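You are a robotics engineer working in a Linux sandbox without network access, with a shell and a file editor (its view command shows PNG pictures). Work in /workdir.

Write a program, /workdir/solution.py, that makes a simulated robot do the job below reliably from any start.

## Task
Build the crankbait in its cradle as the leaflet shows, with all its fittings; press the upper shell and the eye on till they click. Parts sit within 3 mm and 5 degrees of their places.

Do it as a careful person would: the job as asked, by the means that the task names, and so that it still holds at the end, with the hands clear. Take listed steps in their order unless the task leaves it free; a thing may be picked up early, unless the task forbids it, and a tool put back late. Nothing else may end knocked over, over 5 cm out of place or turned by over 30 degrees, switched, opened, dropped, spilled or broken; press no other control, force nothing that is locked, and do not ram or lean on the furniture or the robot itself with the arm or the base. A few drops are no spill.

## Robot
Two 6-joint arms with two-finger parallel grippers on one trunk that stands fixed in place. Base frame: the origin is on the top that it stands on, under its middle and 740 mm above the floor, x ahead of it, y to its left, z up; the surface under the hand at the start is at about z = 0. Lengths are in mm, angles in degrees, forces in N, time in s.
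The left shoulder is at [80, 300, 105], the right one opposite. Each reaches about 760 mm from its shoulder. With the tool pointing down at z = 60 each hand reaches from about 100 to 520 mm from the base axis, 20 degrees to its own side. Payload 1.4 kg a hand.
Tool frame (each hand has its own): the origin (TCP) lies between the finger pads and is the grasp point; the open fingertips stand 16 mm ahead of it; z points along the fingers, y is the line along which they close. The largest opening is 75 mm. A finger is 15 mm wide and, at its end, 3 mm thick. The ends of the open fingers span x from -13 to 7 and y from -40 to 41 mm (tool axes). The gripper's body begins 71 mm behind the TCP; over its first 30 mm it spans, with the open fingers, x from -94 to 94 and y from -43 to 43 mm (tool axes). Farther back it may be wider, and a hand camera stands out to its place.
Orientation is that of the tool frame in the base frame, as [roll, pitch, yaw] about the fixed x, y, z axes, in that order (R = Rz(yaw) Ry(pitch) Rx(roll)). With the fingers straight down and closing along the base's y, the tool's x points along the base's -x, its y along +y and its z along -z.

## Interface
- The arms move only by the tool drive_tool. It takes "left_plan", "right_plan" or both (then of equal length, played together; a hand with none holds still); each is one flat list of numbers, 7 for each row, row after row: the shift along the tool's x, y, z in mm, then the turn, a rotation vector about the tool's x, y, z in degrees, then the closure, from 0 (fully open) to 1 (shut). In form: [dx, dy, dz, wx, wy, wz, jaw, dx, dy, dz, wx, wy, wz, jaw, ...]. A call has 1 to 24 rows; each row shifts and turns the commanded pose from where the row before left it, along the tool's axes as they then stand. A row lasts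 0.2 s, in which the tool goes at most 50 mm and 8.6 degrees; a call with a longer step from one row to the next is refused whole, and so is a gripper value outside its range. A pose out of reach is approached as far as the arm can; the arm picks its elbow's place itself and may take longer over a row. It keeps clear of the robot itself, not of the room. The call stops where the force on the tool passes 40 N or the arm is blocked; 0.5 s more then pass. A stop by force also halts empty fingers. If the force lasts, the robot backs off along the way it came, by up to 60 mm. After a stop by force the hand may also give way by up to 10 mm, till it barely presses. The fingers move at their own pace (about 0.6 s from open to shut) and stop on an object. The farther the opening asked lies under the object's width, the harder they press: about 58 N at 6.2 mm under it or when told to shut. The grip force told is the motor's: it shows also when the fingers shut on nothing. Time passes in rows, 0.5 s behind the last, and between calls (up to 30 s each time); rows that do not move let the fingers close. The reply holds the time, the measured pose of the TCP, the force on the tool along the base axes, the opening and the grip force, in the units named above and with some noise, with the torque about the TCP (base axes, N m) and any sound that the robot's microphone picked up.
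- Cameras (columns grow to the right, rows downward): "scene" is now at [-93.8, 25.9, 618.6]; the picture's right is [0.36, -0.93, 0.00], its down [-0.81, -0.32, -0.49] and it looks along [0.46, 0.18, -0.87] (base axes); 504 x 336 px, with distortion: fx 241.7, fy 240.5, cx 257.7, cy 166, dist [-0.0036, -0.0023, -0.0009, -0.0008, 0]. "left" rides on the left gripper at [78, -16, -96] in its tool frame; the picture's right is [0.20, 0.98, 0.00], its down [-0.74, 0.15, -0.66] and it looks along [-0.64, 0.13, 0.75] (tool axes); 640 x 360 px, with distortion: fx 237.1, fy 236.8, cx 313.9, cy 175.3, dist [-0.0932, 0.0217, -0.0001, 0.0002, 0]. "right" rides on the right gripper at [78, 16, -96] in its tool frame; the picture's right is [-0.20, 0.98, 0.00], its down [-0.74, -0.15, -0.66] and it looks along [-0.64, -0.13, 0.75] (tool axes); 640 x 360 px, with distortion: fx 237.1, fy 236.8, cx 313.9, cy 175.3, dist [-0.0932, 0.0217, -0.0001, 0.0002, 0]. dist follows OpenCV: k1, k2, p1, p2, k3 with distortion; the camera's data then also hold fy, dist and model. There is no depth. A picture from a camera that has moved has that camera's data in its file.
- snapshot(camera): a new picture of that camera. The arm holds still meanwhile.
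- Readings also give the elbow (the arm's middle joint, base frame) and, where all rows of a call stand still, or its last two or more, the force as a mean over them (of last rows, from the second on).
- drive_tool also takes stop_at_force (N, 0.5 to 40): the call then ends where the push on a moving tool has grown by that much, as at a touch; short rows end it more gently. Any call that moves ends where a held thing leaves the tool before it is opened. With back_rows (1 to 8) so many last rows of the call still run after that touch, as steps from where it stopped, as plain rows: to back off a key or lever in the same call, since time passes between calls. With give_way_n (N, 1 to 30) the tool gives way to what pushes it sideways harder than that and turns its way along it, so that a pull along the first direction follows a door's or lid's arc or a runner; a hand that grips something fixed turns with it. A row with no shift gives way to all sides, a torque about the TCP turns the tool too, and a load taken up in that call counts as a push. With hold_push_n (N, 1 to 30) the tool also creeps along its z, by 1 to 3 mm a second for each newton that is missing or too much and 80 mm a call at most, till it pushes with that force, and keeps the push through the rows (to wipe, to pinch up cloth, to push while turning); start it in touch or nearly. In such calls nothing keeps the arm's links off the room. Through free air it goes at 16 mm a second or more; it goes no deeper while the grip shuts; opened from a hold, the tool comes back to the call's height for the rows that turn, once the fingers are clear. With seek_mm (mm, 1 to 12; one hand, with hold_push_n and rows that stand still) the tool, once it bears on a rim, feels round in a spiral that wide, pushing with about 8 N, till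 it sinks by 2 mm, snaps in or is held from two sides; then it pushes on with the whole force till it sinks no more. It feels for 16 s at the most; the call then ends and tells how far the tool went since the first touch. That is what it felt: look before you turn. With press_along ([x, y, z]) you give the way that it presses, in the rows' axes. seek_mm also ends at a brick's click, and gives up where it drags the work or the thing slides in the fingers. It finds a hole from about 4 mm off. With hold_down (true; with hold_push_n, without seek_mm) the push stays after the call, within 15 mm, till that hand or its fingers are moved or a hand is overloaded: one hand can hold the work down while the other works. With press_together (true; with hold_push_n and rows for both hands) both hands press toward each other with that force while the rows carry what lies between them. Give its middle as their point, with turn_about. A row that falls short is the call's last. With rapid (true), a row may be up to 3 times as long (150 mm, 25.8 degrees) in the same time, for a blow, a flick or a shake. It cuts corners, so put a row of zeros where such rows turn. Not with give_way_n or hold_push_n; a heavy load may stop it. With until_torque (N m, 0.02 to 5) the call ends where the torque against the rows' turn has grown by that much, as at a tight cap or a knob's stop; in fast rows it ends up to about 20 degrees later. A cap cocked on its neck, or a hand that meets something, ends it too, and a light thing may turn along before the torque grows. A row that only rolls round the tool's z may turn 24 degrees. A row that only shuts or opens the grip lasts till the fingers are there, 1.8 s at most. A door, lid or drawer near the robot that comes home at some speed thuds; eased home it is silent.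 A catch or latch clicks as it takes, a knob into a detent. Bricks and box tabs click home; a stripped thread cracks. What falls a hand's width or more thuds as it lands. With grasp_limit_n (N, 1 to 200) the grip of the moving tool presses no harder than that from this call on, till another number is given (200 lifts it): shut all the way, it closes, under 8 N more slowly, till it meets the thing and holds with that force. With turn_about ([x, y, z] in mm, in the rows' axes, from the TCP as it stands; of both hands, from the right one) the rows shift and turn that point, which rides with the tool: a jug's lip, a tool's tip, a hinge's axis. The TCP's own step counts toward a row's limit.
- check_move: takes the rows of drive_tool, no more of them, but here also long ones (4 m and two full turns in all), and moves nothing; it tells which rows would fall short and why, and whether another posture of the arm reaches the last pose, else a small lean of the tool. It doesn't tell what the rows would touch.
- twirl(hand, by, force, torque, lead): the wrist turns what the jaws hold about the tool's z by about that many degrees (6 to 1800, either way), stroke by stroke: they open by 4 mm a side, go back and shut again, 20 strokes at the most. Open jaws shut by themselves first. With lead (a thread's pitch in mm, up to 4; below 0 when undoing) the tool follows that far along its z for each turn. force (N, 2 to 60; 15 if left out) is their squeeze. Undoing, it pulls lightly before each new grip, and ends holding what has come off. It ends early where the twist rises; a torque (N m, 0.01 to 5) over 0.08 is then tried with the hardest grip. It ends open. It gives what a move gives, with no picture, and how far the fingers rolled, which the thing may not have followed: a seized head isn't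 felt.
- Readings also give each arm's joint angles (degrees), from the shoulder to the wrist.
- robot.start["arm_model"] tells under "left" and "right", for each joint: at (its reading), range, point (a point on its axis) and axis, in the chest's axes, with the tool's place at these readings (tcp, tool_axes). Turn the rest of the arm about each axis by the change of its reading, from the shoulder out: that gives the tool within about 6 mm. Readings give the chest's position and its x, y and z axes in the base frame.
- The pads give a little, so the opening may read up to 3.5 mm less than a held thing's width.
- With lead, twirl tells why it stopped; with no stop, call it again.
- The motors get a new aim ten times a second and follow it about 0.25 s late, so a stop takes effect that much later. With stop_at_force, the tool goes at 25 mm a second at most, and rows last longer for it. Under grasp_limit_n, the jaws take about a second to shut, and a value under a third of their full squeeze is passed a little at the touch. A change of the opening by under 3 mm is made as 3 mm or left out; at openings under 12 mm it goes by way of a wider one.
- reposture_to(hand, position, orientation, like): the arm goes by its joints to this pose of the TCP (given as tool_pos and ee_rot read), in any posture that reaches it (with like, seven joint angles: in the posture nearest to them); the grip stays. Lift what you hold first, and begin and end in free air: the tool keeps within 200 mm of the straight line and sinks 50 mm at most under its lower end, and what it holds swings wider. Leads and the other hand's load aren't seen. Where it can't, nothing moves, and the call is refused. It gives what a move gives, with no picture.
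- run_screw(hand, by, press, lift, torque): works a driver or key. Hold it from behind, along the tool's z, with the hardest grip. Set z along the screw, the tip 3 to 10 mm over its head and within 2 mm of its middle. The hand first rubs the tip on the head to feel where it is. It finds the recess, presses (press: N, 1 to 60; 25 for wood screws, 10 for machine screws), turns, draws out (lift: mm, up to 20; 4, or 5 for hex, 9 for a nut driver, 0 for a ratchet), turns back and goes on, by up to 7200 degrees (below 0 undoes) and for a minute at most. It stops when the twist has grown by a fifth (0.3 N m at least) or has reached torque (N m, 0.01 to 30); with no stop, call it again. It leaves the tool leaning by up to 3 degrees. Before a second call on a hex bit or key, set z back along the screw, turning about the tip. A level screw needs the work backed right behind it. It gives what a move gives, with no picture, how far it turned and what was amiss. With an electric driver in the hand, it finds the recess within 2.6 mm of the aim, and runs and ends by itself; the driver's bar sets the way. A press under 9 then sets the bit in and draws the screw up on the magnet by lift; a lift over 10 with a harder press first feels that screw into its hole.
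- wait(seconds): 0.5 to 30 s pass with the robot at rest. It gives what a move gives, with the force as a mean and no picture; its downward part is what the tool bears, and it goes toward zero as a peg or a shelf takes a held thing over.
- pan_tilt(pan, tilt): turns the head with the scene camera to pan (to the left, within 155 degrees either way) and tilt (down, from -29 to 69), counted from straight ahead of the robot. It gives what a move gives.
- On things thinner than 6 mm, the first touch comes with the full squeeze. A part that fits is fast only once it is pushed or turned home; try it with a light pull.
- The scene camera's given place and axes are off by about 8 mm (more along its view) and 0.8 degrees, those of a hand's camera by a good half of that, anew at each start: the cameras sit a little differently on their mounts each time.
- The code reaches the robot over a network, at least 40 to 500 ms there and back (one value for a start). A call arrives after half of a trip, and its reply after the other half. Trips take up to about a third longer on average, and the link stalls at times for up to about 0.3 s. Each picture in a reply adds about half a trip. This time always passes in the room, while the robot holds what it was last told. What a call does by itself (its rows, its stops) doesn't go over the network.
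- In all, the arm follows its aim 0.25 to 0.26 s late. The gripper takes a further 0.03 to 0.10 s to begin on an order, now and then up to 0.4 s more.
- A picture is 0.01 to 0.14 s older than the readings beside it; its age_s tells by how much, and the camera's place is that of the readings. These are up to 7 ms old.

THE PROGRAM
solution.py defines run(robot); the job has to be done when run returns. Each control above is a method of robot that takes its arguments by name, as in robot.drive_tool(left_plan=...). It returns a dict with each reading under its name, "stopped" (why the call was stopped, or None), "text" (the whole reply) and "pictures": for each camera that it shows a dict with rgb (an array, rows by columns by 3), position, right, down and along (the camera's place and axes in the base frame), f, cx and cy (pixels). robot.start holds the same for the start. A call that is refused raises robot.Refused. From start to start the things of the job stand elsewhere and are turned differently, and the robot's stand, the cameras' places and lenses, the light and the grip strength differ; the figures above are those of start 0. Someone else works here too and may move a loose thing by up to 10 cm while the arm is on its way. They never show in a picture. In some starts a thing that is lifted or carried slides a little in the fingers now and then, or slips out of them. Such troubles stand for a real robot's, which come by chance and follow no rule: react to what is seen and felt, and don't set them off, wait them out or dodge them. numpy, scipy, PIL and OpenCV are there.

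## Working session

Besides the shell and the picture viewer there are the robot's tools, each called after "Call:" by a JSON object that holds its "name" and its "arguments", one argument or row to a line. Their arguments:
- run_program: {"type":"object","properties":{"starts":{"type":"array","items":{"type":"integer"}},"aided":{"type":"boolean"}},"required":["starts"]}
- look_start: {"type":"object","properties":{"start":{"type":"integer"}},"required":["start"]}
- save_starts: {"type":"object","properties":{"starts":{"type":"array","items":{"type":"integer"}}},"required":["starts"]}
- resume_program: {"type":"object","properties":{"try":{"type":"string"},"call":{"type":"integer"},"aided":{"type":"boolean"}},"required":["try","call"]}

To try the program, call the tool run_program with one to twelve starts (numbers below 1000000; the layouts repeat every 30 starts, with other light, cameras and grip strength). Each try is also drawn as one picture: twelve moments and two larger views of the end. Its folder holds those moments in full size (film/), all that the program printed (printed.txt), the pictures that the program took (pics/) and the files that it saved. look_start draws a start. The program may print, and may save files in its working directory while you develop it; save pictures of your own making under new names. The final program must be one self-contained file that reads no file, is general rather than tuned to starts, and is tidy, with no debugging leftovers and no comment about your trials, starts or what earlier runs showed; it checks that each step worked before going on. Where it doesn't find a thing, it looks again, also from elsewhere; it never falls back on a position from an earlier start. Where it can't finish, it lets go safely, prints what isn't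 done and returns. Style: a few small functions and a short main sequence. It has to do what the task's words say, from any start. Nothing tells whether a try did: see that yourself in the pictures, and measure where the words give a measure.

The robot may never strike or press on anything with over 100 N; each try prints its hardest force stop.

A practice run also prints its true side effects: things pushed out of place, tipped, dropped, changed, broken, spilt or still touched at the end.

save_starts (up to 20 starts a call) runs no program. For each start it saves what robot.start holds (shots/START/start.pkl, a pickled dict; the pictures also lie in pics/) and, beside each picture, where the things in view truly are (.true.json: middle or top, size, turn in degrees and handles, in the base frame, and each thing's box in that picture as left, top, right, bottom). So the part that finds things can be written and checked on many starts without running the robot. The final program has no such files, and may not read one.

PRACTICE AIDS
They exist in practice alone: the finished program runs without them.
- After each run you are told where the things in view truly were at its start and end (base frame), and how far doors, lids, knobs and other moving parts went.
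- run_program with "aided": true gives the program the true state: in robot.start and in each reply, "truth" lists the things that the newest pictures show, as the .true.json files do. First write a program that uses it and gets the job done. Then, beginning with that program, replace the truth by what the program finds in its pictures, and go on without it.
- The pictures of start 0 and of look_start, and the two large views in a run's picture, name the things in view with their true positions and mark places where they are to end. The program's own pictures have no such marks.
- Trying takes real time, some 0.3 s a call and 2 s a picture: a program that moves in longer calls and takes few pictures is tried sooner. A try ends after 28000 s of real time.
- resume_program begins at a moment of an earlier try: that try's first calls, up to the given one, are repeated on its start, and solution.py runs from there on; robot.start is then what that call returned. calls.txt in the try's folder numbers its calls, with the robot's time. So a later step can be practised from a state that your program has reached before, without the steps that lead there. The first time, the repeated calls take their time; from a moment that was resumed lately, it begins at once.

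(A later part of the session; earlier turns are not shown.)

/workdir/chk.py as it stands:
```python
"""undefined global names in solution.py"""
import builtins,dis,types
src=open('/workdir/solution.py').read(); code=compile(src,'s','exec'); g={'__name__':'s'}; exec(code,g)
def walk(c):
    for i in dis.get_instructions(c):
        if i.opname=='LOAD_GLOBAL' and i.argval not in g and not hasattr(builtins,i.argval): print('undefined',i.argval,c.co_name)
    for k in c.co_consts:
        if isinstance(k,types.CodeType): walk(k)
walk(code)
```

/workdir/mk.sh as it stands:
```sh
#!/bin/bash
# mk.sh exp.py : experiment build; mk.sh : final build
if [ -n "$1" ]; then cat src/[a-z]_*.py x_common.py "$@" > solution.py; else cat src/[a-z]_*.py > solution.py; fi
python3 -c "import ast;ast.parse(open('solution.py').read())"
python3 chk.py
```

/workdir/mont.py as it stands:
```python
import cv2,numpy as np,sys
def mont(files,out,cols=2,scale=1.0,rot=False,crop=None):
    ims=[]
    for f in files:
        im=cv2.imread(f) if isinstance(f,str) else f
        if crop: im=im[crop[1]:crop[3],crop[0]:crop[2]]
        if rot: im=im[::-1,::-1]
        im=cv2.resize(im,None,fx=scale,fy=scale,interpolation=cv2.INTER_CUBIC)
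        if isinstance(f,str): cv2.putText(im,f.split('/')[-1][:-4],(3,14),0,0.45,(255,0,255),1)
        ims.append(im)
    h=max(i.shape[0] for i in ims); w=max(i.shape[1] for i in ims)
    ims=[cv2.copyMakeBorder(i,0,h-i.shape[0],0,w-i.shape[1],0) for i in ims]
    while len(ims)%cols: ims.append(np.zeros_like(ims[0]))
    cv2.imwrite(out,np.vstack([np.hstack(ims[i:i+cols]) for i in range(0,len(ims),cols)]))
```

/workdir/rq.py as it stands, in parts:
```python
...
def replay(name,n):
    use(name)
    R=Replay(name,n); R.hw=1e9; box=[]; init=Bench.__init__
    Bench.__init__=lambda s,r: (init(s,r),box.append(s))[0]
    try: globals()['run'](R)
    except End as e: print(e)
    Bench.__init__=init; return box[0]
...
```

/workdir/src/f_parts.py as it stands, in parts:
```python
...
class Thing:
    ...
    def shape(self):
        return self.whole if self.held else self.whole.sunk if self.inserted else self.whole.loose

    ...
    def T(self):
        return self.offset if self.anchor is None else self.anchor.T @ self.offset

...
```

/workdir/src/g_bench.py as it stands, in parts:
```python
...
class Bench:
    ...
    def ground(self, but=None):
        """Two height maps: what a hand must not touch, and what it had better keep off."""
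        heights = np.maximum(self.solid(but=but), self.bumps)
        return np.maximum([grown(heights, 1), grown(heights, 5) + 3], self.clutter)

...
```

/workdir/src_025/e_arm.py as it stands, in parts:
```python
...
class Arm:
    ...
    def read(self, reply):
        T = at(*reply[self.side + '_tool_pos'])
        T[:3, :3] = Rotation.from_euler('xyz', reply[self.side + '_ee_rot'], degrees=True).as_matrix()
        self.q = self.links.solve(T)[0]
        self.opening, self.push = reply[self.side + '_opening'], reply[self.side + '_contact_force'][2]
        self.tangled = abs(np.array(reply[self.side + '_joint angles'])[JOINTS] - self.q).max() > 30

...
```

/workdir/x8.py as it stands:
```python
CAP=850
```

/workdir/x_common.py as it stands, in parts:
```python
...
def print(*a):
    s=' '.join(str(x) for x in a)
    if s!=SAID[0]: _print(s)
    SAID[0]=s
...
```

```bash
cd /workdir; cat rq.py
```

```text
"""rq.py: replay(run, n) replays a log with the very source of that run (or SRC=dir) and gives the bench"""
import sys,glob,os,pickle,json,time
import numpy as np
from mont import mont
def use(run):
    if os.environ.get('SRC'): s=''.join(open(f).read() for f in sorted(glob.glob(os.environ['SRC']+'/[a-z]_*.py')))
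    else: s=open('runs/'+run+'/solution.py').read(); s=s[:s.index('import pickle, time')]
    exec(compile(s,'sol','exec'),globals())
    src=open('rp.py').read(); exec(src[src.index('def entries'):src.index("if __name__")],globals())
np.set_printoptions(precision=1,suppress=True,linewidth=200)
def replay(name,n):
    use(name)
    R=Replay(name,n); R.hw=1e9; box=[]; init=Bench.__init__
    Bench.__init__=lambda s,r: (init(s,r),box.append(s))[0]
    try: globals()['run'](R)
    except End as e: print(e)
    Bench.__init__=init; return box[0]
def maps(b,f='v/a.png'):
    g=b.ground(); im=np.hstack([cv2.applyColorMap(np.uint8(np.clip(np.sqrt(np.maximum(h[150:,::-1][::-1],0))*20,0,255)),cv2.COLORMAP_JET)[::1,::1] for h in g]); cv2.imwrite(f,np.vstack(np.hsplit(im,2)))
ctx7: run 019 (12 starts, 85 min, 3 OOM-killed: keep <250MB/proc). someone moves the CRADLE too. told camera place has a constant world offset (~1mm) -> LS fix. after hold_push the command STAYS deep (0.9 N/mm). slips ~5%/pick, slides 7-9deg. iv.py RUN a b = belief vs truth; hv.py zoom; rp.py replay/profile
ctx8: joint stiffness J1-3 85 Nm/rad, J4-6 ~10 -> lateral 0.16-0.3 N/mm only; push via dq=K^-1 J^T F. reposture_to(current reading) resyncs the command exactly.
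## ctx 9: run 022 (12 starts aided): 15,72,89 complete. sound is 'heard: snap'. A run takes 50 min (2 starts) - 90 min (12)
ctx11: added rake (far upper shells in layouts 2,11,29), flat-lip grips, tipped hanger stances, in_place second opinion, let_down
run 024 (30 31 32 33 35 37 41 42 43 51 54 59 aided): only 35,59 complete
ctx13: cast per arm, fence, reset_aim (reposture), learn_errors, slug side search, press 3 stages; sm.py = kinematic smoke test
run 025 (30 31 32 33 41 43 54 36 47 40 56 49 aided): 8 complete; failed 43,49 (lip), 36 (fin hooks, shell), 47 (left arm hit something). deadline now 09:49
```

```bash
cd /workdir; cat > t6.py <<'E'
import rq,sys,re
from rq import *
run,n=sys.argv[1],int(sys.argv[2])
b=rq.replay(run,n); G=rq.__dict__
for f in ('h_plan','i_find','j_skills'): exec(compile(open(f'src/{f}.py').read(),f,'exec'),G)
b.bumps=np.full(G['CELLS'],-1,np.float32)
p=b.parts[0]; G['chart'](b); print(p.T[:3,3],G['tilt_of'](p.T)); G['level_off'](b,p); print(p.T[:3,3])
arm,grip,pose,end,seat=G['route'](b,p); print(arm.side,G['moved'](grip.T,[1,0,16]),seat)
import cv2
g=b.ground(p)[0]; im=cv2.applyColorMap(np.uint8(np.clip(np.sqrt(np.maximum(g,0))*30,0,255)),cv2.COLORMAP_JET)
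for pts,c in ((G['moved'](p.T,p.shape.corners),(255,255,255)),(G['moved'](pose@grip.T,G['HAND']+grip.width*G['SPREAD']),(0,0,255))):
    pts=pts[pts[:,2]<22]; im[G['cells'](pts)]=c
x,y=G['cells'](p.middle); cv2.imwrite(f'v/b{run[-2:]}.png',cv2.resize(im[x-130:x+200,max(y-200,0):y+200][::-1,::-1],None,fx=1.5,fy=1.5))
E
(python t6.py 025_start43 70 2>&1 | tail -5) & (python t6.py 025_start36 82 2>&1 | tail -5); wait; python -c "
import cv2,numpy as np
a=[cv2.imread(f'v/b{k}.png') for k in (43,36)]; cv2.imwrite('v/a.png',np.hstack(a))"
```

```text
at 82 wanted drive_tool
[132.7 100.6  14.7] 0.06537325646548668
[132.7 100.6  14. ]
right [-45.7   0.   -5. ] True
at 70 wanted drive_tool
[159.4 544.   16.6] 0.5081909687155354
[159.4 544.   14. ]
left [-42.3  -0.   -7.5] False
```

View /workdir/v/a.png

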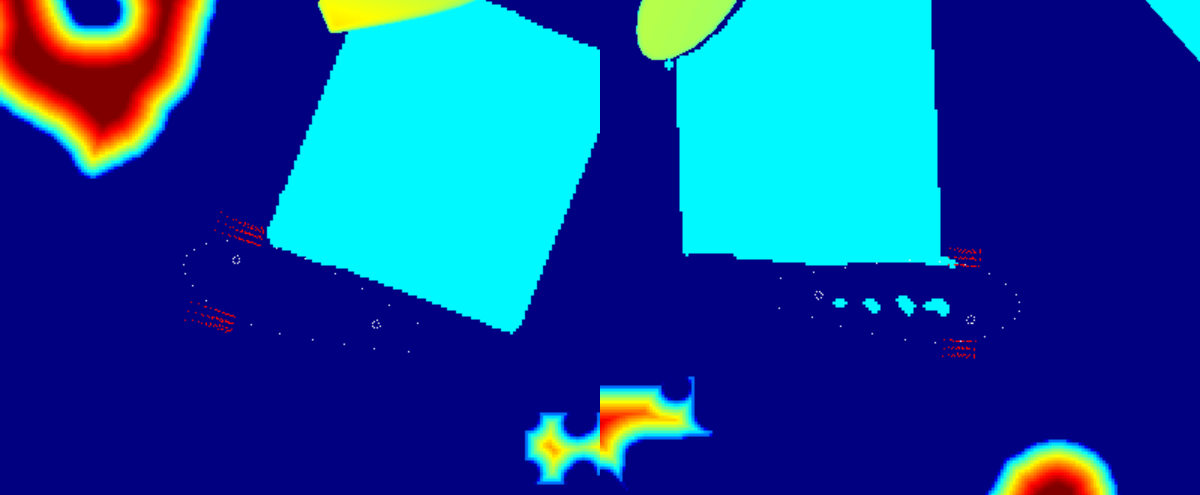

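```bash
cd /workdir; grep -o "the [a-z0-9 ]* slipped out" runs/02[2-5]*/printed.txt runs/019*/printed.txt | sort | uniq -c; cat runs/025*/printed.txt | grep -o "[a-z0-9 ]*; trying again" | sed 's/aside//g; s/^ *//' | sort | uniq -c | sort -rn | head -20; ls runs/025_start30/; tail -3 runs/025_start32/printed.txt | cut -c1-300
```

```text
      2 runs/019_start1/printed.txt:the lower shell slipped out
      1 runs/019_start13/printed.txt:the hanger 1 slipped out
      2 runs/019_start15/printed.txt:the lower shell slipped out
      1 runs/019_start21/printed.txt:the upper shell slipped out
      1 runs/022_start67/printed.txt:the hanger 2 slipped out
      1 runs/024_start37/printed.txt:the hanger 1 slipped out
      1 runs/024_start41/printed.txt:the hanger 2 slipped out
      2 runs/025_start47/printed.txt:the weight 2 slipped out
      1 runs/025_start49/printed.txt:the lip slipped out
     15 the left arm was stopped on its way; trying again
      4 rake no hand can move the lip; trying again
      3 the fingers missed the lip; trying again
      3 the fingers did not get down to the lower shell; trying again
      2 the weight 2 slipped out; trying again
      2 the lip is not to be found; trying again
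      2 the eye is not where it was; trying again
      1 the rattle 2 is not where it was; trying again
      1 the rattle 1 is not where it was; trying again
      1 the lip slipped out; trying again
      1 the left arm does not reach there; trying again
      1 the fingers missed the weight 2; trying again
      1 the fingers missed the eye; trying again
      1 the fingers did not get down to the rattle 1; trying again
      1 the cradle is not to be found; trying again
      1 rake the fingers missed the lip; trying again
      1 rake no hand can move the upper shell; trying again
      1 no hand can move the weight 2; trying again
calls.txt
film
film.png
log.pkl
pics
printed.txt
solution.py
#551 eye; the eye is not where it was; trying again
seat-   #650  heard: snap
#652 cpu 227 rss ['295']
```

```bash
cd /workdir; ./mk.sh x8.py; rm -rf src_026; cp -r src src_026; python -c "import ast;ast.parse(open('solution.py').read())"; rm -f held.pkl eye.pkl; df -h . | tail -1
```

```text
/dev/vda        252G  9.3G   72G  12% /
```

Call:
{"name": "run_program", "arguments": {
  "starts": [73,79,66,77,34,38,39,44,45,46,48,52],
  "aided": true
}}

```text
start 73: the program ran to its end; ended at 1896 s after 848 calls; force stops 0; side effects: none; picture: runs/026_start73/film.png
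truly, at the start (base frame, mm): lure cradle middle [292.0, 168.0, 11.0], turned -52.0 degrees; lower lure shell middle [161.0, 548.0, 10.0], turned -108.0 degrees; ballast weight middle [469.0, -120.0, 10.0], turned 115.0 degrees; rattle capsule middle [391.0, -66.0, 22.0], turned 133.0 degrees; hook hanger middle [275.0, -11.0, 23.0], turned -103.0 degrees; ballast weight middle [479.0, -45.0, 10.0], turned 100.0 degrees; rattle capsule middle [214.0, -15.0, 5.0], turned 78.0 degrees; hook hanger middle [264.0, -60.0, 23.0], turned -103.0 degrees; diving lip middle [338.0, -41.0, 26.0], turned -103.0 degrees; tail fin middle [251.0, -125.0, 23.0], turned -103.0 degrees; upper lure shell middle [381.0, 461.0, 18.0], turned 113.0 degrees; leaflet middle [614.0, 199.0, 133.0], turned -88.0 degrees; lure shell board middle [263.0, 450.0, 9.0], turned -111.0 degrees; lure fittings board middle [321.0, -89.0, 11.0], turned -103.0 degrees; blue t-shirt middle [354.0, 687.0, 30.0], its own corners (two of the hem, then the upper outer ends) [[388.0, 800.0, 3.0], [296.0, 692.0, 2.0], [311.0, 678.0, 14.0], [429.0, 726.0, 1.0]], the middle of its top edge [325.0, 624.0, 5.0], 19% lying open
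truly, at the end (base frame, mm): lure cradle middle [292.0, 168.0, 11.0], turned -52.0 degrees; lower lure shell middle [285.0, 177.0, 20.0], turned -51.0 degrees; hook hanger middle [252.0, 175.0, 22.0], turned -51.0 degrees; hook hanger middle [282.0, 145.0, 22.0], turned -51.0 degrees; diving lip middle [218.0, 215.0, 24.0], turned 175.0 degrees; tail fin middle [343.0, 103.0, 22.0], turned -53.0 degrees; upper lure shell middle [285.0, 177.0, 31.0], turned -51.0 degrees; lure eye middle [250.0, 226.0, 40.0], turned -170.0 degrees
#61 lower shell; aside seat- seat- #156 weight 1; #201 weight 2; #244 rattle 1; the rattle 1 is not where it was; trying again
  #274  (right hand): the held thing left the tool
the rattle 1 slipped out; trying again
aside #339 rattle 2; #380 hanger 1; #403 hanger 2; #427 lip; #452 fin; #477 upper shell; work- work- work- aside #535 lower shell; #539 weight 1; #543 weight 2; #547 rattle 1; #551 rattle 2; #555 hanger 1; #559 hanger 2; #563 lip; seat- seat- the lip is not where it was; trying again
seat- seat- #639 fin; #643 upper shell; work- work-   #704  heard: snap
#705 eye; pres- pres- pres- aside #784 upper shell; #784 eye; work- pres-   #846  heard: snap
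#848 cpu 386 rss ['323']

start 79: the program ran to its end; ended at 1205 s after 557 calls; force stops 0; side effects: none; picture: runs/026_start79/film.png
truly, at the start (base frame, mm): lure cradle middle [401.0, 131.0, 11.0], turned 59.0 degrees; lower lure shell middle [265.0, 388.0, 17.0], turned 118.0 degrees; ballast weight middle [435.0, -235.0, 10.0], turned 7.0 degrees; rattle capsule middle [234.0, -43.0, 10.0], turned 179.0 degrees; hook hanger middle [302.0, -69.0, 23.0], turned -91.0 degrees; ballast weight middle [421.0, -188.0, 22.0], turned 7.0 degrees; hook hanger middle [301.0, -119.0, 23.0], turned -91.0 degrees; diving lip middle [370.0, -85.0, 26.0], turned -91.0 degrees; tail fin middle [303.0, -186.0, 23.0], turned -91.0 degrees; upper lure shell middle [490.0, 431.0, 16.0], turned 117.0 degrees; lure eye middle [373.0, -181.0, 22.0], turned -91.0 degrees; lure shell board middle [384.0, 390.0, 9.0], turned -79.0 degrees; lure fittings board middle [363.0, -136.0, 11.0], turned -91.0 degrees; leaflet middle [629.0, 60.0, 133.0], turned -91.0 degrees; blue t-shirt middle [354.0, 637.0, 30.0], its own corners (two of the hem, then the upper outer ends) [[388.0, 750.0, 3.0], [296.0, 642.0, 2.0], [311.0, 628.0, 14.0], [429.0, 676.0, 1.0]], the middle of its top edge [325.0, 574.0, 5.0], 19% lying open
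truly, at the end (base frame, mm): lure cradle middle [401.0, 131.0, 11.0], turned 59.0 degrees; lower lure shell middle [395.0, 121.0, 20.0], turned 61.0 degrees; hook hanger middle [409.0, 91.0, 22.0], turned 62.0 degrees; diving lip middle [384.0, 46.0, 24.0], turned -74.0 degrees; tail fin middle [441.0, 203.0, 22.0], turned 62.0 degrees; upper lure shell middle [395.0, 121.0, 31.0], turned 61.0 degrees; lure eye middle [362.0, 70.0, 40.0], turned 167.0 degrees
#63 lower shell; #97 weight 1; #133 weight 2; #175 rattle 1; #213 rattle 2; #247 hanger 1; aside #297 hanger 2; #329 lip; hook- #366 fin; aside #419 upper shell; rake no hand can move the upper shell; trying again
rake the fingers did not get down to the upper shell; trying again
  #508  heard: snap
#509 eye;   #555  heard: snap
#557 cpu 256 rss ['289']

start 66: the program ran to its end; ended at 1082 s after 522 calls; force stops 0; side effects: none; picture: runs/026_start66/film.png
truly, at the start (base frame, mm): lure cradle middle [317.0, -150.0, 11.0], turned 40.0 degrees; lower lure shell middle [138.0, 102.0, 10.0], turned 85.0 degrees; ballast weight middle [386.0, -399.0, 22.0], turned -68.0 degrees; rattle capsule middle [351.0, -392.0, 22.0], turned 168.0 degrees; hook hanger middle [307.0, -338.0, 23.0], turned -88.0 degrees; ballast weight middle [484.0, -468.0, 10.0], turned -74.0 degrees; hook hanger middle [309.0, -388.0, 23.0], turned -88.0 degrees; diving lip middle [376.0, -350.0, 26.0], turned -88.0 degrees; tail fin middle [314.0, -454.0, 23.0], turned -88.0 degrees; upper lure shell middle [367.0, 210.0, 19.0], turned -37.0 degrees; lure eye middle [384.0, -446.0, 22.0], turned -88.0 degrees; blue t-shirt middle [354.0, 387.0, 30.0], its own corners (two of the hem, then the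 upper outer ends) [[388.0, 500.0, 3.0], [296.0, 392.0, 2.0], [311.0, 378.0, 14.0], [429.0, 426.0, 1.0]], the middle of its top edge [325.0, 324.0, 5.0], 19% lying open; lure fittings board middle [372.0, -401.0, 11.0], turned -88.0 degrees; leaflet middle [598.0, -223.0, 133.0], turned -90.0 degrees; lure shell board middle [267.0, 154.0, 9.0], turned -89.0 degrees; striped lure body middle [443.0, 640.0, 36.0], turned -90.0 degrees
truly, at the end (base frame, mm): lure cradle middle [317.0, -150.0, 11.0], turned 40.0 degrees; lower lure shell middle [308.0, -158.0, 20.0], turned 40.0 degrees; ballast weight middle [301.0, -161.0, 23.0], turned -70.0 degrees; rattle capsule middle [333.0, -132.0, 23.0], turned 139.0 degrees; hook hanger middle [311.0, -191.0, 22.0], turned 39.0 degrees; ballast weight middle [284.0, -176.0, 23.0], turned 147.0 degrees; rattle capsule middle [317.0, -145.0, 23.0], turned -10.0 degrees; hook hanger middle [340.0, -159.0, 22.0], turned 40.0 degrees; diving lip middle [272.0, -227.0, 24.0], turned -93.0 degrees; tail fin middle [379.0, -96.0, 22.0], turned 41.0 degrees; upper lure shell middle [308.0, -158.0, 31.0], turned 41.0 degrees; lure eye middle [259.0, -194.0, 40.0], turned 41.0 degrees
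#74 lower shell; #110 weight 1; #146 weight 2; #183 rattle 1; #218 rattle 2; #248 hanger 1; #271 hanger 2; #300 lip; #327 fin; seat- seat- #397 upper shell; aside work-   #480  heard: snap
#481 eye;   #520  heard: snap
#522 cpu 241 rss ['294']

start 77: the program ran to its end; ended at 1040 s after 482 calls; force stops 0; side effects: none; picture: runs/026_start77/film.png
truly, at the start (base frame, mm): lure cradle middle [359.0, -131.0, 11.0], turned 6.0 degrees; lower lure shell middle [194.0, 42.0, 19.0], turned 42.0 degrees; ballast weight middle [479.0, -434.0, 22.0], turned 165.0 degrees; rattle capsule middle [455.0, -290.0, 10.0], turned -98.0 degrees; hook hanger middle [320.0, -373.0, 23.0], turned -92.0 degrees; ballast weight middle [419.0, -428.0, 22.0], turned -172.0 degrees; rattle capsule middle [239.0, -380.0, 10.0], turned 156.0 degrees; hook hanger middle [318.0, -423.0, 23.0], turned -92.0 degrees; diving lip middle [387.0, -390.0, 26.0], turned -92.0 degrees; tail fin middle [318.0, -490.0, 23.0], turned -92.0 degrees; upper lure shell middle [394.0, 127.0, 19.0], turned 112.0 degrees; lure eye middle [388.0, -486.0, 22.0], turned -92.0 degrees; blue t-shirt middle [354.0, 387.0, 30.0], its own corners (two of the hem, then the upper outer ends) [[388.0, 500.0, 3.0], [296.0, 392.0, 2.0], [311.0, 378.0, 14.0], [429.0, 426.0, 1.0]], the middle of its top edge [325.0, 324.0, 5.0], 19% lying open; lure fittings board middle [380.0, -441.0, 11.0], turned -92.0 degrees; lure shell board middle [300.0, 135.0, 9.0], turned -79.0 degrees; leaflet middle [617.0, -136.0, 133.0], turned -92.0 degrees
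truly, at the end (base frame, mm): lure cradle middle [359.0, -131.0, 11.0], turned 6.0 degrees; lower lure shell middle [348.0, -132.0, 20.0], turned 7.0 degrees; hook hanger middle [332.0, -160.0, 22.0], turned 7.0 degrees; hook hanger middle [374.0, -151.0, 22.0], turned 8.0 degrees; diving lip middle [281.0, -168.0, 24.0], turned -128.0 degrees; tail fin middle [441.0, -121.0, 22.0], turned 7.0 degrees; upper lure shell middle [348.0, -132.0, 31.0], turned 7.0 degrees
#74 lower shell; #113 weight 1; #148 weight 2; #183 rattle 1; #217 rattle 2; #256 hanger 1; #280 hanger 2; #305 lip; #332 fin; #367 upper shell;   #422  heard: snap
#423 eye; work- pres-   #480  heard: snap
#482 cpu 201 rss ['244']

start 34: the program ran to its end; ended at 1123 s after 541 calls; force stops 0; side effects: none; picture: runs/026_start34/film.png
truly, at the start (base frame, mm): lure cradle middle [291.0, 218.0, 11.0], turned 8.0 degrees; lower lure shell middle [151.0, 461.0, 22.0], turned -121.0 degrees; ballast weight middle [474.0, -43.0, 10.0], turned 139.0 degrees; rattle capsule middle [379.0, -190.0, 22.0], turned 64.0 degrees; hook hanger middle [304.0, -53.0, 23.0], turned -83.0 degrees; ballast weight middle [442.0, -145.0, 22.0], turned -164.0 degrees; hook hanger middle [310.0, -103.0, 23.0], turned -83.0 degrees; diving lip middle [373.0, -60.0, 26.0], turned -83.0 degrees; tail fin middle [320.0, -169.0, 23.0], turned -83.0 degrees; upper lure shell middle [310.0, 503.0, 21.0], turned -99.0 degrees; lure eye middle [389.0, -155.0, 22.0], turned -83.0 degrees; leaflet middle [606.0, 225.0, 133.0], turned -89.0 degrees; lure fittings board middle [373.0, -111.0, 11.0], turned -83.0 degrees; lure shell board middle [256.0, 430.0, 9.0], turned -80.0 degrees; blue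 t-shirt middle [354.0, 687.0, 30.0], its own corners (two of the hem, then the upper outer ends) [[388.0, 800.0, 3.0], [296.0, 692.0, 2.0], [311.0, 678.0, 14.0], [429.0, 726.0, 1.0]], the middle of its top edge [325.0, 624.0, 5.0], 19% lying open
truly, at the end (base frame, mm): lure cradle middle [291.0, 218.0, 11.0], turned 8.0 degrees; lower lure shell middle [278.0, 216.0, 20.0], turned 7.0 degrees; hook hanger middle [263.0, 188.0, 22.0], turned 7.0 degrees; diving lip middle [213.0, 180.0, 24.0], turned -123.0 degrees; tail fin middle [372.0, 230.0, 22.0], turned 10.0 degrees; upper lure shell middle [278.0, 216.0, 31.0], turned 7.0 degrees; lure eye middle [218.0, 213.0, 40.0], turned -56.0 degrees
#67 lower shell; aside #126 weight 1; #162 weight 2; work- #252 rattle 1; aside #314 rattle 2; #348 hanger 1; #373 hanger 2; #400 lip; #423 fin; #454 upper shell;   #499  heard: snap
#500 eye;   #539  heard: snap
#541 cpu 231 rss ['312']

start 38: the program ran to its end; ended at 1165 s after 566 calls; force stops 0; side effects: none; picture: runs/026_start38/film.png
truly, at the start (base frame, mm): lure cradle middle [325.0, 256.0, 11.0], turned -179.0 degrees; lower lure shell middle [163.0, 494.0, 16.0], turned -107.0 degrees; ballast weight middle [383.0, -67.0, 22.0], turned 169.0 degrees; rattle capsule middle [466.0, -41.0, 10.0], turned -180.0 degrees; hook hanger middle [286.0, -14.0, 23.0], turned -92.0 degrees; ballast weight middle [343.0, -182.0, 10.0], turned -170.0 degrees; rattle capsule middle [230.0, -77.0, 5.0], turned -132.0 degrees; hook hanger middle [284.0, -64.0, 23.0], turned -92.0 degrees; diving lip middle [354.0, -32.0, 26.0], turned -92.0 degrees; tail fin middle [284.0, -131.0, 23.0], turned -92.0 degrees; upper lure shell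 middle [360.0, 422.0, 21.0], turned -65.0 degrees; lure eye middle [354.0, -128.0, 22.0], turned -92.0 degrees; lure shell board middle [280.0, 463.0, 9.0], turned -109.0 degrees; lure fittings board middle [346.0, -83.0, 11.0], turned -92.0 degrees; leaflet middle [620.0, 106.0, 133.0], turned -89.0 degrees; blue t-shirt middle [354.0, 687.0, 30.0], its own corners (two of the hem, then the upper outer ends) [[388.0, 800.0, 3.0], [296.0, 692.0, 2.0], [311.0, 678.0, 14.0], [429.0, 726.0, 1.0]], the middle of its top edge [325.0, 624.0, 5.0], 19% lying open
truly, at the end (base frame, mm): lure cradle middle [325.0, 256.0, 11.0], turned -179.0 degrees; lower lure shell middle [336.0, 256.0, 20.0], turned -178.0 degrees; hook hanger middle [354.0, 284.0, 22.0], turned -177.0 degrees; hook hanger middle [312.0, 277.0, 22.0], turned -177.0 degrees; diving lip middle [406.0, 286.0, 24.0], turned 46.0 degrees; tail fin middle [242.0, 252.0, 22.0], turned -177.0 degrees; upper lure shell middle [336.0, 256.0, 31.0], turned -178.0 degrees; lure eye middle [397.0, 255.0, 40.0], turned 11.0 degrees
#61 lower shell; #94 weight 1; #136 weight 2; #177 rattle 1; #221 rattle 2; #252 hanger 1; #283 hanger 2; #312 lip; seat- #346 fin; aside #393 upper shell;   #439  heard: snap
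#440 eye; the eye is not where it was; trying again
the fingers missed the eye; trying again
the eye is not where it was; trying again
seat-   #564  heard: snap
#566 cpu 223 rss ['297']

start 39: the program ran to its end; ended at 921 s after 442 calls; force stops 0; side effects: none; picture: runs/026_start39/film.png
truly, at the start (base frame, mm): lure cradle middle [290.0, 66.0, 11.0], turned -57.0 degrees; lower lure shell middle [236.0, 297.0, 10.0], turned 113.0 degrees; ballast weight middle [475.0, -212.0, 10.0], turned -122.0 degrees; rattle capsule middle [398.0, -287.0, 10.0], turned 119.0 degrees; hook hanger middle [228.0, -161.0, 23.0], turned -73.0 degrees; ballast weight middle [470.0, -274.0, 10.0], turned -154.0 degrees; rattle capsule middle [336.0, -194.0, 22.0], turned 28.0 degrees; hook hanger middle [243.0, -208.0, 23.0], turned -73.0 degrees; diving lip middle [298.0, -155.0, 26.0], turned -73.0 degrees; tail fin middle [264.0, -272.0, 23.0], turned -73.0 degrees; upper lure shell middle [427.0, 348.0, 25.0], turned -88.0 degrees; lure eye middle [330.0, -246.0, 22.0], turned -73.0 degrees; lure shell board middle [377.0, 345.0, 9.0], turned -87.0 degrees; lure fittings board middle [307.0, -206.0, 11.0], turned -73.0 degrees; blue t-shirt middle [354.0, 587.0, 30.0], its own corners (two of the hem, then the upper outer ends) [[388.0, 700.0, 3.0], [296.0, 592.0, 2.0], [311.0, 578.0, 14.0], [429.0, 626.0, 1.0]], the middle of its top edge [325.0, 524.0, 5.0], 19% lying open; leaflet middle [606.0, 44.0, 133.0], turned -90.0 degrees
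truly, at the end (base frame, mm): lure cradle middle [290.0, 66.0, 11.0], turned -57.0 degrees; lower lure shell middle [284.0, 76.0, 20.0], turned -57.0 degrees; hook hanger middle [251.0, 78.0, 22.0], turned -57.0 degrees; hook hanger middle [279.0, 44.0, 22.0], turned -57.0 degrees; diving lip middle [222.0, 120.0, 24.0], turned 171.0 degrees; tail fin middle [336.0, -2.0, 22.0], turned -57.0 degrees; upper lure shell middle [284.0, 76.0, 31.0], turned -57.0 degrees; lure eye middle [255.0, 129.0, 40.0], turned -45.0 degrees
#60 lower shell; #96 weight 1; #128 weight 2; work- #181 rattle 1; #218 rattle 2; #256 hanger 1; #279 hanger 2; #304 lip; #330 fin; #355 upper shell;   #399  heard: snap
#400 eye;   #440  heard: snap
#442 cpu 169 rss ['246']

start 44: the program ran to its end; ended at 1017 s after 461 calls; force stops 0; side effects: none; picture: runs/026_start44/film.png
truly, at the start (base frame, mm): lure cradle middle [310.0, 149.0, 11.0], turned -23.0 degrees; lower lure shell middle [221.0, 475.0, 20.0], turned 9.0 degrees; ballast weight middle [182.0, -24.0, 7.0], turned -104.0 degrees; rattle capsule middle [191.0, 34.0, 5.0], turned -146.0 degrees; hook hanger middle [245.0, -17.0, 23.0], turned -95.0 degrees; ballast weight middle [340.0, -155.0, 22.0], turned -90.0 degrees; hook hanger middle [240.0, -67.0, 23.0], turned -95.0 degrees; diving lip middle [311.0, -38.0, 26.0], turned -95.0 degrees; tail fin middle [237.0, -133.0, 23.0], turned -95.0 degrees; upper lure shell middle [345.0, 394.0, 23.0], turned 67.0 degrees; lure shell board middle [331.0, 431.0, 9.0], turned -108.0 degrees; leaflet middle [573.0, 168.0, 133.0], turned -89.0 degrees; lure fittings board middle [301.0, -88.0, 11.0], turned -95.0 degrees; blue t-shirt middle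 [304.0, 687.0, 30.0], its own corners (two of the hem, then the upper outer ends) [[338.0, 800.0, 3.0], [246.0, 692.0, 2.0], [261.0, 678.0, 14.0], [379.0, 726.0, 1.0]], the middle of its top edge [275.0, 624.0, 5.0], 19% lying open
truly, at the end (base frame, mm): lure cradle middle [310.0, 149.0, 11.0], turned -23.0 degrees; lower lure shell middle [299.0, 154.0, 20.0], turned -22.0 degrees; hook hanger middle [272.0, 136.0, 22.0], turned -22.0 degrees; hook hanger middle [313.0, 124.0, 22.0], turned -22.0 degrees; diving lip middle [222.0, 155.0, 24.0], turned -157.0 degrees; tail fin middle [386.0, 119.0, 22.0], turned -22.0 degrees; upper lure shell middle [299.0, 154.0, 31.0], turned -22.0 degrees; lure eye middle [245.0, 180.0, 40.0], turned -123.0 degrees
#62 lower shell; #99 weight 1; #136 weight 2; aside #196 rattle 1; #228 rattle 2; #258 hanger 1; #285 hanger 2; #311 lip; #335 fin; hook- hook- #376 upper shell; work-   #423  heard: snap
#424 eye;   #459  heard: snap
#461 cpu 195 rss ['297']

start 45: the program ran to its end; ended at 1217 s after 519 calls; force stops 0; side effects: none; picture: runs/026_start45/film.png
truly, at the start (base frame, mm): lure cradle middle [382.0, 142.0, 11.0], turned 131.0 degrees; lower lure shell middle [154.0, 411.0, 16.0], turned -97.0 degrees; ballast weight middle [472.0, -118.0, 10.0], turned 177.0 degrees; rattle capsule middle [386.0, -74.0, 22.0], turned -63.0 degrees; hook hanger middle [272.0, -47.0, 23.0], turned -107.0 degrees; ballast weight middle [428.0, -85.0, 22.0], turned 168.0 degrees; rattle capsule middle [357.0, -135.0, 22.0], turned -48.0 degrees; hook hanger middle [258.0, -95.0, 23.0], turned -107.0 degrees; diving lip middle [333.0, -81.0, 26.0], turned -107.0 degrees; tail fin middle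 [241.0, -160.0, 23.0], turned -107.0 degrees; upper lure shell middle [348.0, 495.0, 23.0], turned 64.0 degrees; lure eye middle [310.0, -174.0, 22.0], turned -107.0 degrees; lure fittings board middle [313.0, -129.0, 11.0], turned -107.0 degrees; lure shell board middle [274.0, 452.0, 9.0], turned -95.0 degrees; leaflet middle [625.0, 147.0, 133.0], turned -92.0 degrees; blue t-shirt middle [354.0, 687.0, 30.0], its own corners (two of the hem, then the upper outer ends) [[388.0, 800.0, 3.0], [296.0, 692.0, 2.0], [311.0, 678.0, 14.0], [429.0, 726.0, 1.0]], the middle of its top edge [325.0, 624.0, 5.0], 19% lying open
truly, at the end (base frame, mm): lure cradle middle [382.0, 142.0, 11.0], turned 131.0 degrees; lower lure shell middle [389.0, 133.0, 20.0], turned 130.0 degrees; ballast weight middle [392.0, 127.0, 23.0], turned 82.0 degrees; ballast weight middle [407.0, 109.0, 23.0], turned 41.0 degrees; hook hanger middle [100.0, -180.0, 1.0], turned 46.0 degrees; diving lip middle [333.0, -81.0, 26.0], turned -107.0 degrees; tail fin middle [241.0, -160.0, 23.0], turned -107.0 degrees; upper lure shell middle [348.0, 495.0, 23.0], turned 64.0 degrees; lure eye middle [310.0, -175.0, 22.0], turned -107.0 degrees
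#89 lower shell; #121 weight 1; #158 weight 2; aside #218 rattle 1; #257 rattle 2; #297 hanger 1; #323 hanger 2; aside the fingers missed the hanger 2; trying again
no fingertip gets there; trying again
#465 lower shell; #469 hanger 2; the right arm was stopped on its way; trying again
no fingertip gets there; trying again
Stopped: the hanger 2 would not go in. Not done: hanger 2, lip, fin, upper shell, eye
#519 cpu 326 rss ['297']

start 46: the program ran to its end; ended at 1466 s after 592 calls; force stops 0; side effects: none; picture: runs/026_start46/film.png
truly, at the start (base frame, mm): lure cradle middle [322.0, 125.0, 11.0], turned -83.0 degrees; lower lure shell middle [218.0, 463.0, 18.0], turned 171.0 degrees; ballast weight middle [400.0, -201.0, 22.0], turned 103.0 degrees; rattle capsule middle [235.0, -134.0, 10.0], turned -58.0 degrees; hook hanger middle [294.0, -74.0, 23.0], turned -90.0 degrees; ballast weight middle [365.0, -155.0, 22.0], turned -26.0 degrees; rattle capsule middle [478.0, -243.0, 10.0], turned 106.0 degrees; hook hanger middle [294.0, -124.0, 23.0], turned -90.0 degrees; diving lip middle [362.0, -89.0, 26.0], turned -90.0 degrees; tail fin middle [296.0, -191.0, 23.0], turned -90.0 degrees; upper lure shell middle [463.0, 452.0, 17.0], turned 34.0 degrees; lure eye middle [366.0, -185.0, 22.0], turned -90.0 degrees; lure shell board middle [345.0, 420.0, 9.0], turned -99.0 degrees; lure fittings board middle [356.0, -140.0, 11.0], turned -90.0 degrees; leaflet middle [605.0, 81.0, 133.0], turned -88.0 degrees; blue t-shirt middle [354.0, 637.0, 30.0], its own corners (two of the hem, then the upper outer ends) [[388.0, 750.0, 3.0], [296.0, 642.0, 2.0], [311.0, 628.0, 14.0], [429.0, 676.0, 1.0]], the middle of its top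 edge [325.0, 574.0, 5.0], 19% lying open
truly, at the end (base frame, mm): lure cradle middle [322.0, 125.0, 11.0], turned -83.0 degrees; lower lure shell middle [321.0, 137.0, 20.0], turned -82.0 degrees; hook hanger middle [292.0, 153.0, 22.0], turned -83.0 degrees; hook hanger middle [302.0, 111.0, 22.0], turned -82.0 degrees; diving lip middle [286.0, 203.0, 24.0], turned 143.0 degrees; tail fin middle [334.0, 44.0, 22.0], turned -82.0 degrees; upper lure shell middle [321.0, 137.0, 31.0], turned -82.0 degrees; lure eye middle [317.0, 197.0, 40.0], turned -151.0 degrees
#93 lower shell; #130 weight 1; #174 weight 2; work- #227 rattle 1; #272 rattle 2; #308 hanger 1; #333 hanger 2; #356 lip; aside #406 fin; #437 upper shell;   #481  heard: snap
#482 eye; the eye is not where it was; trying again
the fingers missed the eye; trying again
aside   #590  heard: snap
#592 cpu 276 rss ['325']

start 48: the program ran to its end; ended at 1285 s after 522 calls; force stops 0; side effects: none; picture: runs/026_start48/film.png
truly, at the start (base frame, mm): lure cradle middle [322.0, 169.0, 11.0], turned 107.0 degrees; rattle capsule middle [470.0, -30.0, 10.0], turned -140.0 degrees; hook hanger middle [260.0, -15.0, 23.0], turned -89.0 degrees; ballast weight middle [472.0, -64.0, 10.0], turned -113.0 degrees; diving lip middle [328.0, -29.0, 26.0], turned -89.0 degrees; tail fin middle [263.0, -131.0, 23.0], turned -89.0 degrees; upper lure shell middle [366.0, 510.0, 19.0], turned 159.0 degrees; lure shell board middle [329.0, 437.0, 9.0], turned -98.0 degrees; leaflet middle [606.0, 167.0, 133.0], turned -90.0 degrees; lure fittings board middle [323.0, -80.0, 11.0], turned -89.0 degrees; blue t-shirt middle [354.0, 687.0, 30.0], its own corners (two of the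 hem, then the upper outer ends) [[388.0, 800.0, 3.0], [296.0, 692.0, 2.0], [311.0, 678.0, 14.0], [429.0, 726.0, 1.0]], the middle of its top edge [325.0, 624.0, 5.0], 19% lying open
truly, at the end (base frame, mm): lure cradle middle [322.0, 169.0, 11.0], turned 107.0 degrees; lower lure shell middle [326.0, 158.0, 20.0], turned 108.0 degrees; hook hanger middle [358.0, 149.0, 22.0], turned 109.0 degrees; diving lip middle [374.0, 99.0, 24.0], turned -27.0 degrees; tail fin middle [296.0, 247.0, 22.0], turned 109.0 degrees; upper lure shell middle [326.0, 158.0, 31.0], turned 108.0 degrees; lure eye middle [341.0, 99.0, 40.0], turned 167.0 degrees
#65 lower shell; #104 weight 1; work- #158 weight 2; #195 rattle 1; #234 rattle 2; #278 hanger 1; #304 hanger 2; aside #353 lip; #379 fin; aside hook- #435 upper shell;   #477  heard: snap
#478 eye;   #520  heard: snap
#522 cpu 214 rss ['249']

start 52: the program ran to its end; ended at 987 s after 482 calls; force stops 0; side effects: none; picture: runs/026_start52/film.png
truly, at the start (base frame, mm): lure cradle middle [334.0, 160.0, 11.0], turned 9.0 degrees; lower lure shell middle [279.0, 396.0, 22.0], turned -36.0 degrees; ballast weight middle [427.0, -41.0, 10.0], turned -84.0 degrees; rattle capsule middle [323.0, -133.0, 22.0], turned 47.0 degrees; hook hanger middle [224.0, 8.0, 23.0], turned -86.0 degrees; ballast weight middle [372.0, -89.0, 22.0], turned 92.0 degrees; rattle capsule middle [182.0, -63.0, 10.0], turned 76.0 degrees; hook hanger middle [227.0, -42.0, 23.0], turned -86.0 degrees; diving lip middle [293.0, -2.0, 26.0], turned -86.0 degrees; tail fin middle [235.0, -108.0, 23.0], turned -86.0 degrees; upper lure shell middle [281.0, 558.0, 19.0], turned -140.0 degrees; leaflet middle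 [577.0, 270.0, 133.0], turned -90.0 degrees; lure shell board middle [342.0, 483.0, 9.0], turned -76.0 degrees; lure fittings board middle [291.0, -53.0, 11.0], turned -86.0 degrees
truly, at the end (base frame, mm): lure cradle middle [334.0, 160.0, 11.0], turned 9.0 degrees; lower lure shell middle [322.0, 158.0, 20.0], turned 10.0 degrees; hook hanger middle [308.0, 128.0, 22.0], turned 10.0 degrees; hook hanger middle [349.0, 140.0, 22.0], turned 10.0 degrees; diving lip middle [257.0, 119.0, 24.0], turned -126.0 degrees; tail fin middle [414.0, 174.0, 22.0], turned 11.0 degrees; upper lure shell middle [322.0, 158.0, 31.0], turned 10.0 degrees; lure eye middle [262.0, 151.0, 40.0], turned -110.0 degrees
#66 lower shell; #105 weight 1; #142 weight 2; #177 rattle 1; #211 rattle 2; #250 hanger 1; #276 hanger 2; #301 lip; #326 fin; #356 upper shell; aside work-   #441  heard: snap
#442 eye;   #480  heard: snap
#482 cpu 211 rss ['284']
```

```bash
cd /workdir; cp solution.py sol_026.py; python lv.py 026_start45 323 400 | cut -c1-170 | sed 's/hanger 2 //; s/<advance//g; s/<find//' | head -50
```

```text
#323 hanger 1 view<seated<g l tip [405.3 129.2  90.9] o23.1 F-0.3 cl fit [410.8 133.3  22. ] y130.2 t1.4 s0.77 n332 true [422, 136, 22] y131 t0
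  >> seated True
#326 refit<pick l tip [250.8 -89.3  62.1] o23.1 F-0.5 cbl fit [266.8 -94.   22.3] y-107.0 t0.0 s0.98 n166 true [258, -95, 23] y-107 t0
#328 refit<pick l tip [246.5 -89.9  38.6] o23.1 F-1.2 cbl fit [267.1 -93.8  22.3] y-106.8 t0.0 s0.93 n166 true [258, -95, 23] y-107 t0
#330 refit<pick l tip [246.7 -88.1  37.2] o23.1 F0.5 cbl fit [267.1 -93.9  22.3] y-107.0 t0.0 s0.90 n166 true [258, -95, 23] y-107 t0
#334 pick l tip [246.1 -86.7  17.7] o11.2 F-0.3 cbl 
#336 track<pick l tip [247.9 -89.3  55.5] o11.2 F-0.9 cbl fit [268.5 -95.5  60.4] y-106.2 t2.6 s0.66 n104 true [260, -97, 61] y-107 t1
#338 track<set_down<g l tip [205.7  14.1  20.6] o11.2 F1.3 b fit [190.6  -1.6  22.2] y136.7 t8.0 s0.62 n107 true [198, 1, 25] y135 t9
#340 track<set_down<g l tip [205.6  13.    5.5] o11.2 F0.1 b fit [189.2  -2.9   6.2] y134.1 t9.5 s0.89 n106 true [198, 0, 9] y134 t10
  >> set_down 
#346 view<examine l tip [186.6   2.2  73.8] o23.1 F-1.1 b fit [188.9   0.2   1.2] y134.7 t3.3 s1.00 n166 true [197, 3, 1] y134 t0
#348 view<examine l tip [183.5  -6.1  71.2] o23.1 F0.5 bl fit [189.    0.1   0.1] y134.3 t0.2 s1.00 n166 true [197, 3, 1] y134 t0
#351 refit<pick l tip [205.7  19.4  39.2] o23.1 F0.0 b fit [188.7  -0.2  -0. ] y134.6 t0.0 s0.98 n166 true [197, 3, 1] y134 t0
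#353 refit<pick l tip [205.7  17.   17.5] o23.1 F0.4 b fit [188.7  -0.2  -0. ] y134.5 t0.0 s0.99 n166 true [197, 3, 1] y134 t0
#360 view<examine l tip [187.7  15.7  71.7] o11.9 F0.2 b fit [ 81.2 205.7   0. ] y159.0 t0.0 s0.00 n0 true [422, 136, 22] y131 t0
#363 view<examine l tip [ 124.7 -162.3   79. ] o11.9 F-0.5 b fit [  92.1 -168.9    1. ] y45.7 t1.2 s0.90 n166 true [100, -180, 1] y46 t0
#365 view<examine l tip [109.5 -92.9  51.4] o11.9 F0.4 cl fit [  92.1 -168.6    1.5] y45.7 t0.4 s1.00 n166 true [100, -180, 1] y46 t0
#368 view<examine l tip [ 120.1 -168.4   74.3] o11.9 F-1.8 b fit [  92.2 -169.1    0.5] y45.7 t1.3 s1.00 n166 true [100, -180, 1] y46 t0
#370 view<examine l tip [ 160.1 -116.7   46.4] o11.9 F2.1 b fit [  91.7 -169.1    0.3] y45.7 t0.3 s0.99 n166 true [100, -180, 1] y46 t0
#373 view<examine l tip [ 120.2 -171.9   77.6] o11.9 F-2.4 b fit [  91.9 -169.     0.8] y46.2 t2.0 s1.00 n166 true [100, -180, 1] y46 t0
#375 view<examine l tip [ 135.  -104.8   61.5] o11.9 F-0.9 cbl fit [  91.6 -168.5    0.4] y45.9 t0.6 s1.00 n166 true [100, -180, 1] y46 t0
#378 view<examine l tip [ 117.5 -169.7   65.8] o11.9 F1.5 b fit [  91.9 -169.1    1.8] y45.6 t0.8 s0.91 n166 true [100, -180, 1] y46 t0
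#380 view<examine l tip [ 164.1 -124.3   60.3] o11.9 F-2.4 b fit [  91.7 -168.9    0.1] y45.7 t0.5 s1.00 n166 true [100, -180, 1] y46 t0
#383 view<examine l tip [ 118.9 -170.1   65.5] o11.9 F-0.3 b fit [  92.  -169.1    1.3] y45.9 t0.4 s1.00 n166 true [100, -180, 1] y46 t0
#385 view<examine l tip [ 78.1 -98.1  55.2] o11.9 F0.7 b fit [  91.3 -168.6    0.6] y45.6 t0.3 s1.00 n166 true [100, -180, 1] y46 t0
#388 view<examine l tip [ 119.4 -166.1   75.2] o11.9 F-0.7 b fit [  92.1 -169.1    0.7] y45.8 t1.2 s0.90 n166 true [100, -180, 1] y46 t0
#390 view<examine l tip [ 120.6 -148.3   62.6] o11.9 F0.2  fit [  90.1 -168.1    1.5] y45.7 t0.1 s1.00 n166 true [100, -180, 1] y46 t0
#393 view<examine l tip [ 115.4 -170.9   77.4] o11.9 F-0.5 b fit [  92.1 -169.5    0.5] y46.7 t3.5 s0.93 n166 true [100, -180, 1] y46 t0
#395 view<examine l tip [ 142.7 -103.4   47.8] o11.9 F0.4 cbl fit [  92.  -169.5    0.1] y45.9 t0.5 s1.00 n166 true [100, -180, 1] y46 t0
#398 view<examine l tip [ 121.1 -171.7   75.8] o11.9 F0.5 b fit [  91.9 -168.9    1.3] y45.9 t0.8 s0.90 n166 true [100, -180, 1] y46 t0
#400 view<examine l tip [ 101.9 -142.5   63. ] o11.9 F-1.1 b fit [  91.2 -168.5    0.5] y45.5 t0.6 s1.00 n166 true [100, -180, 1] y46 t0
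```

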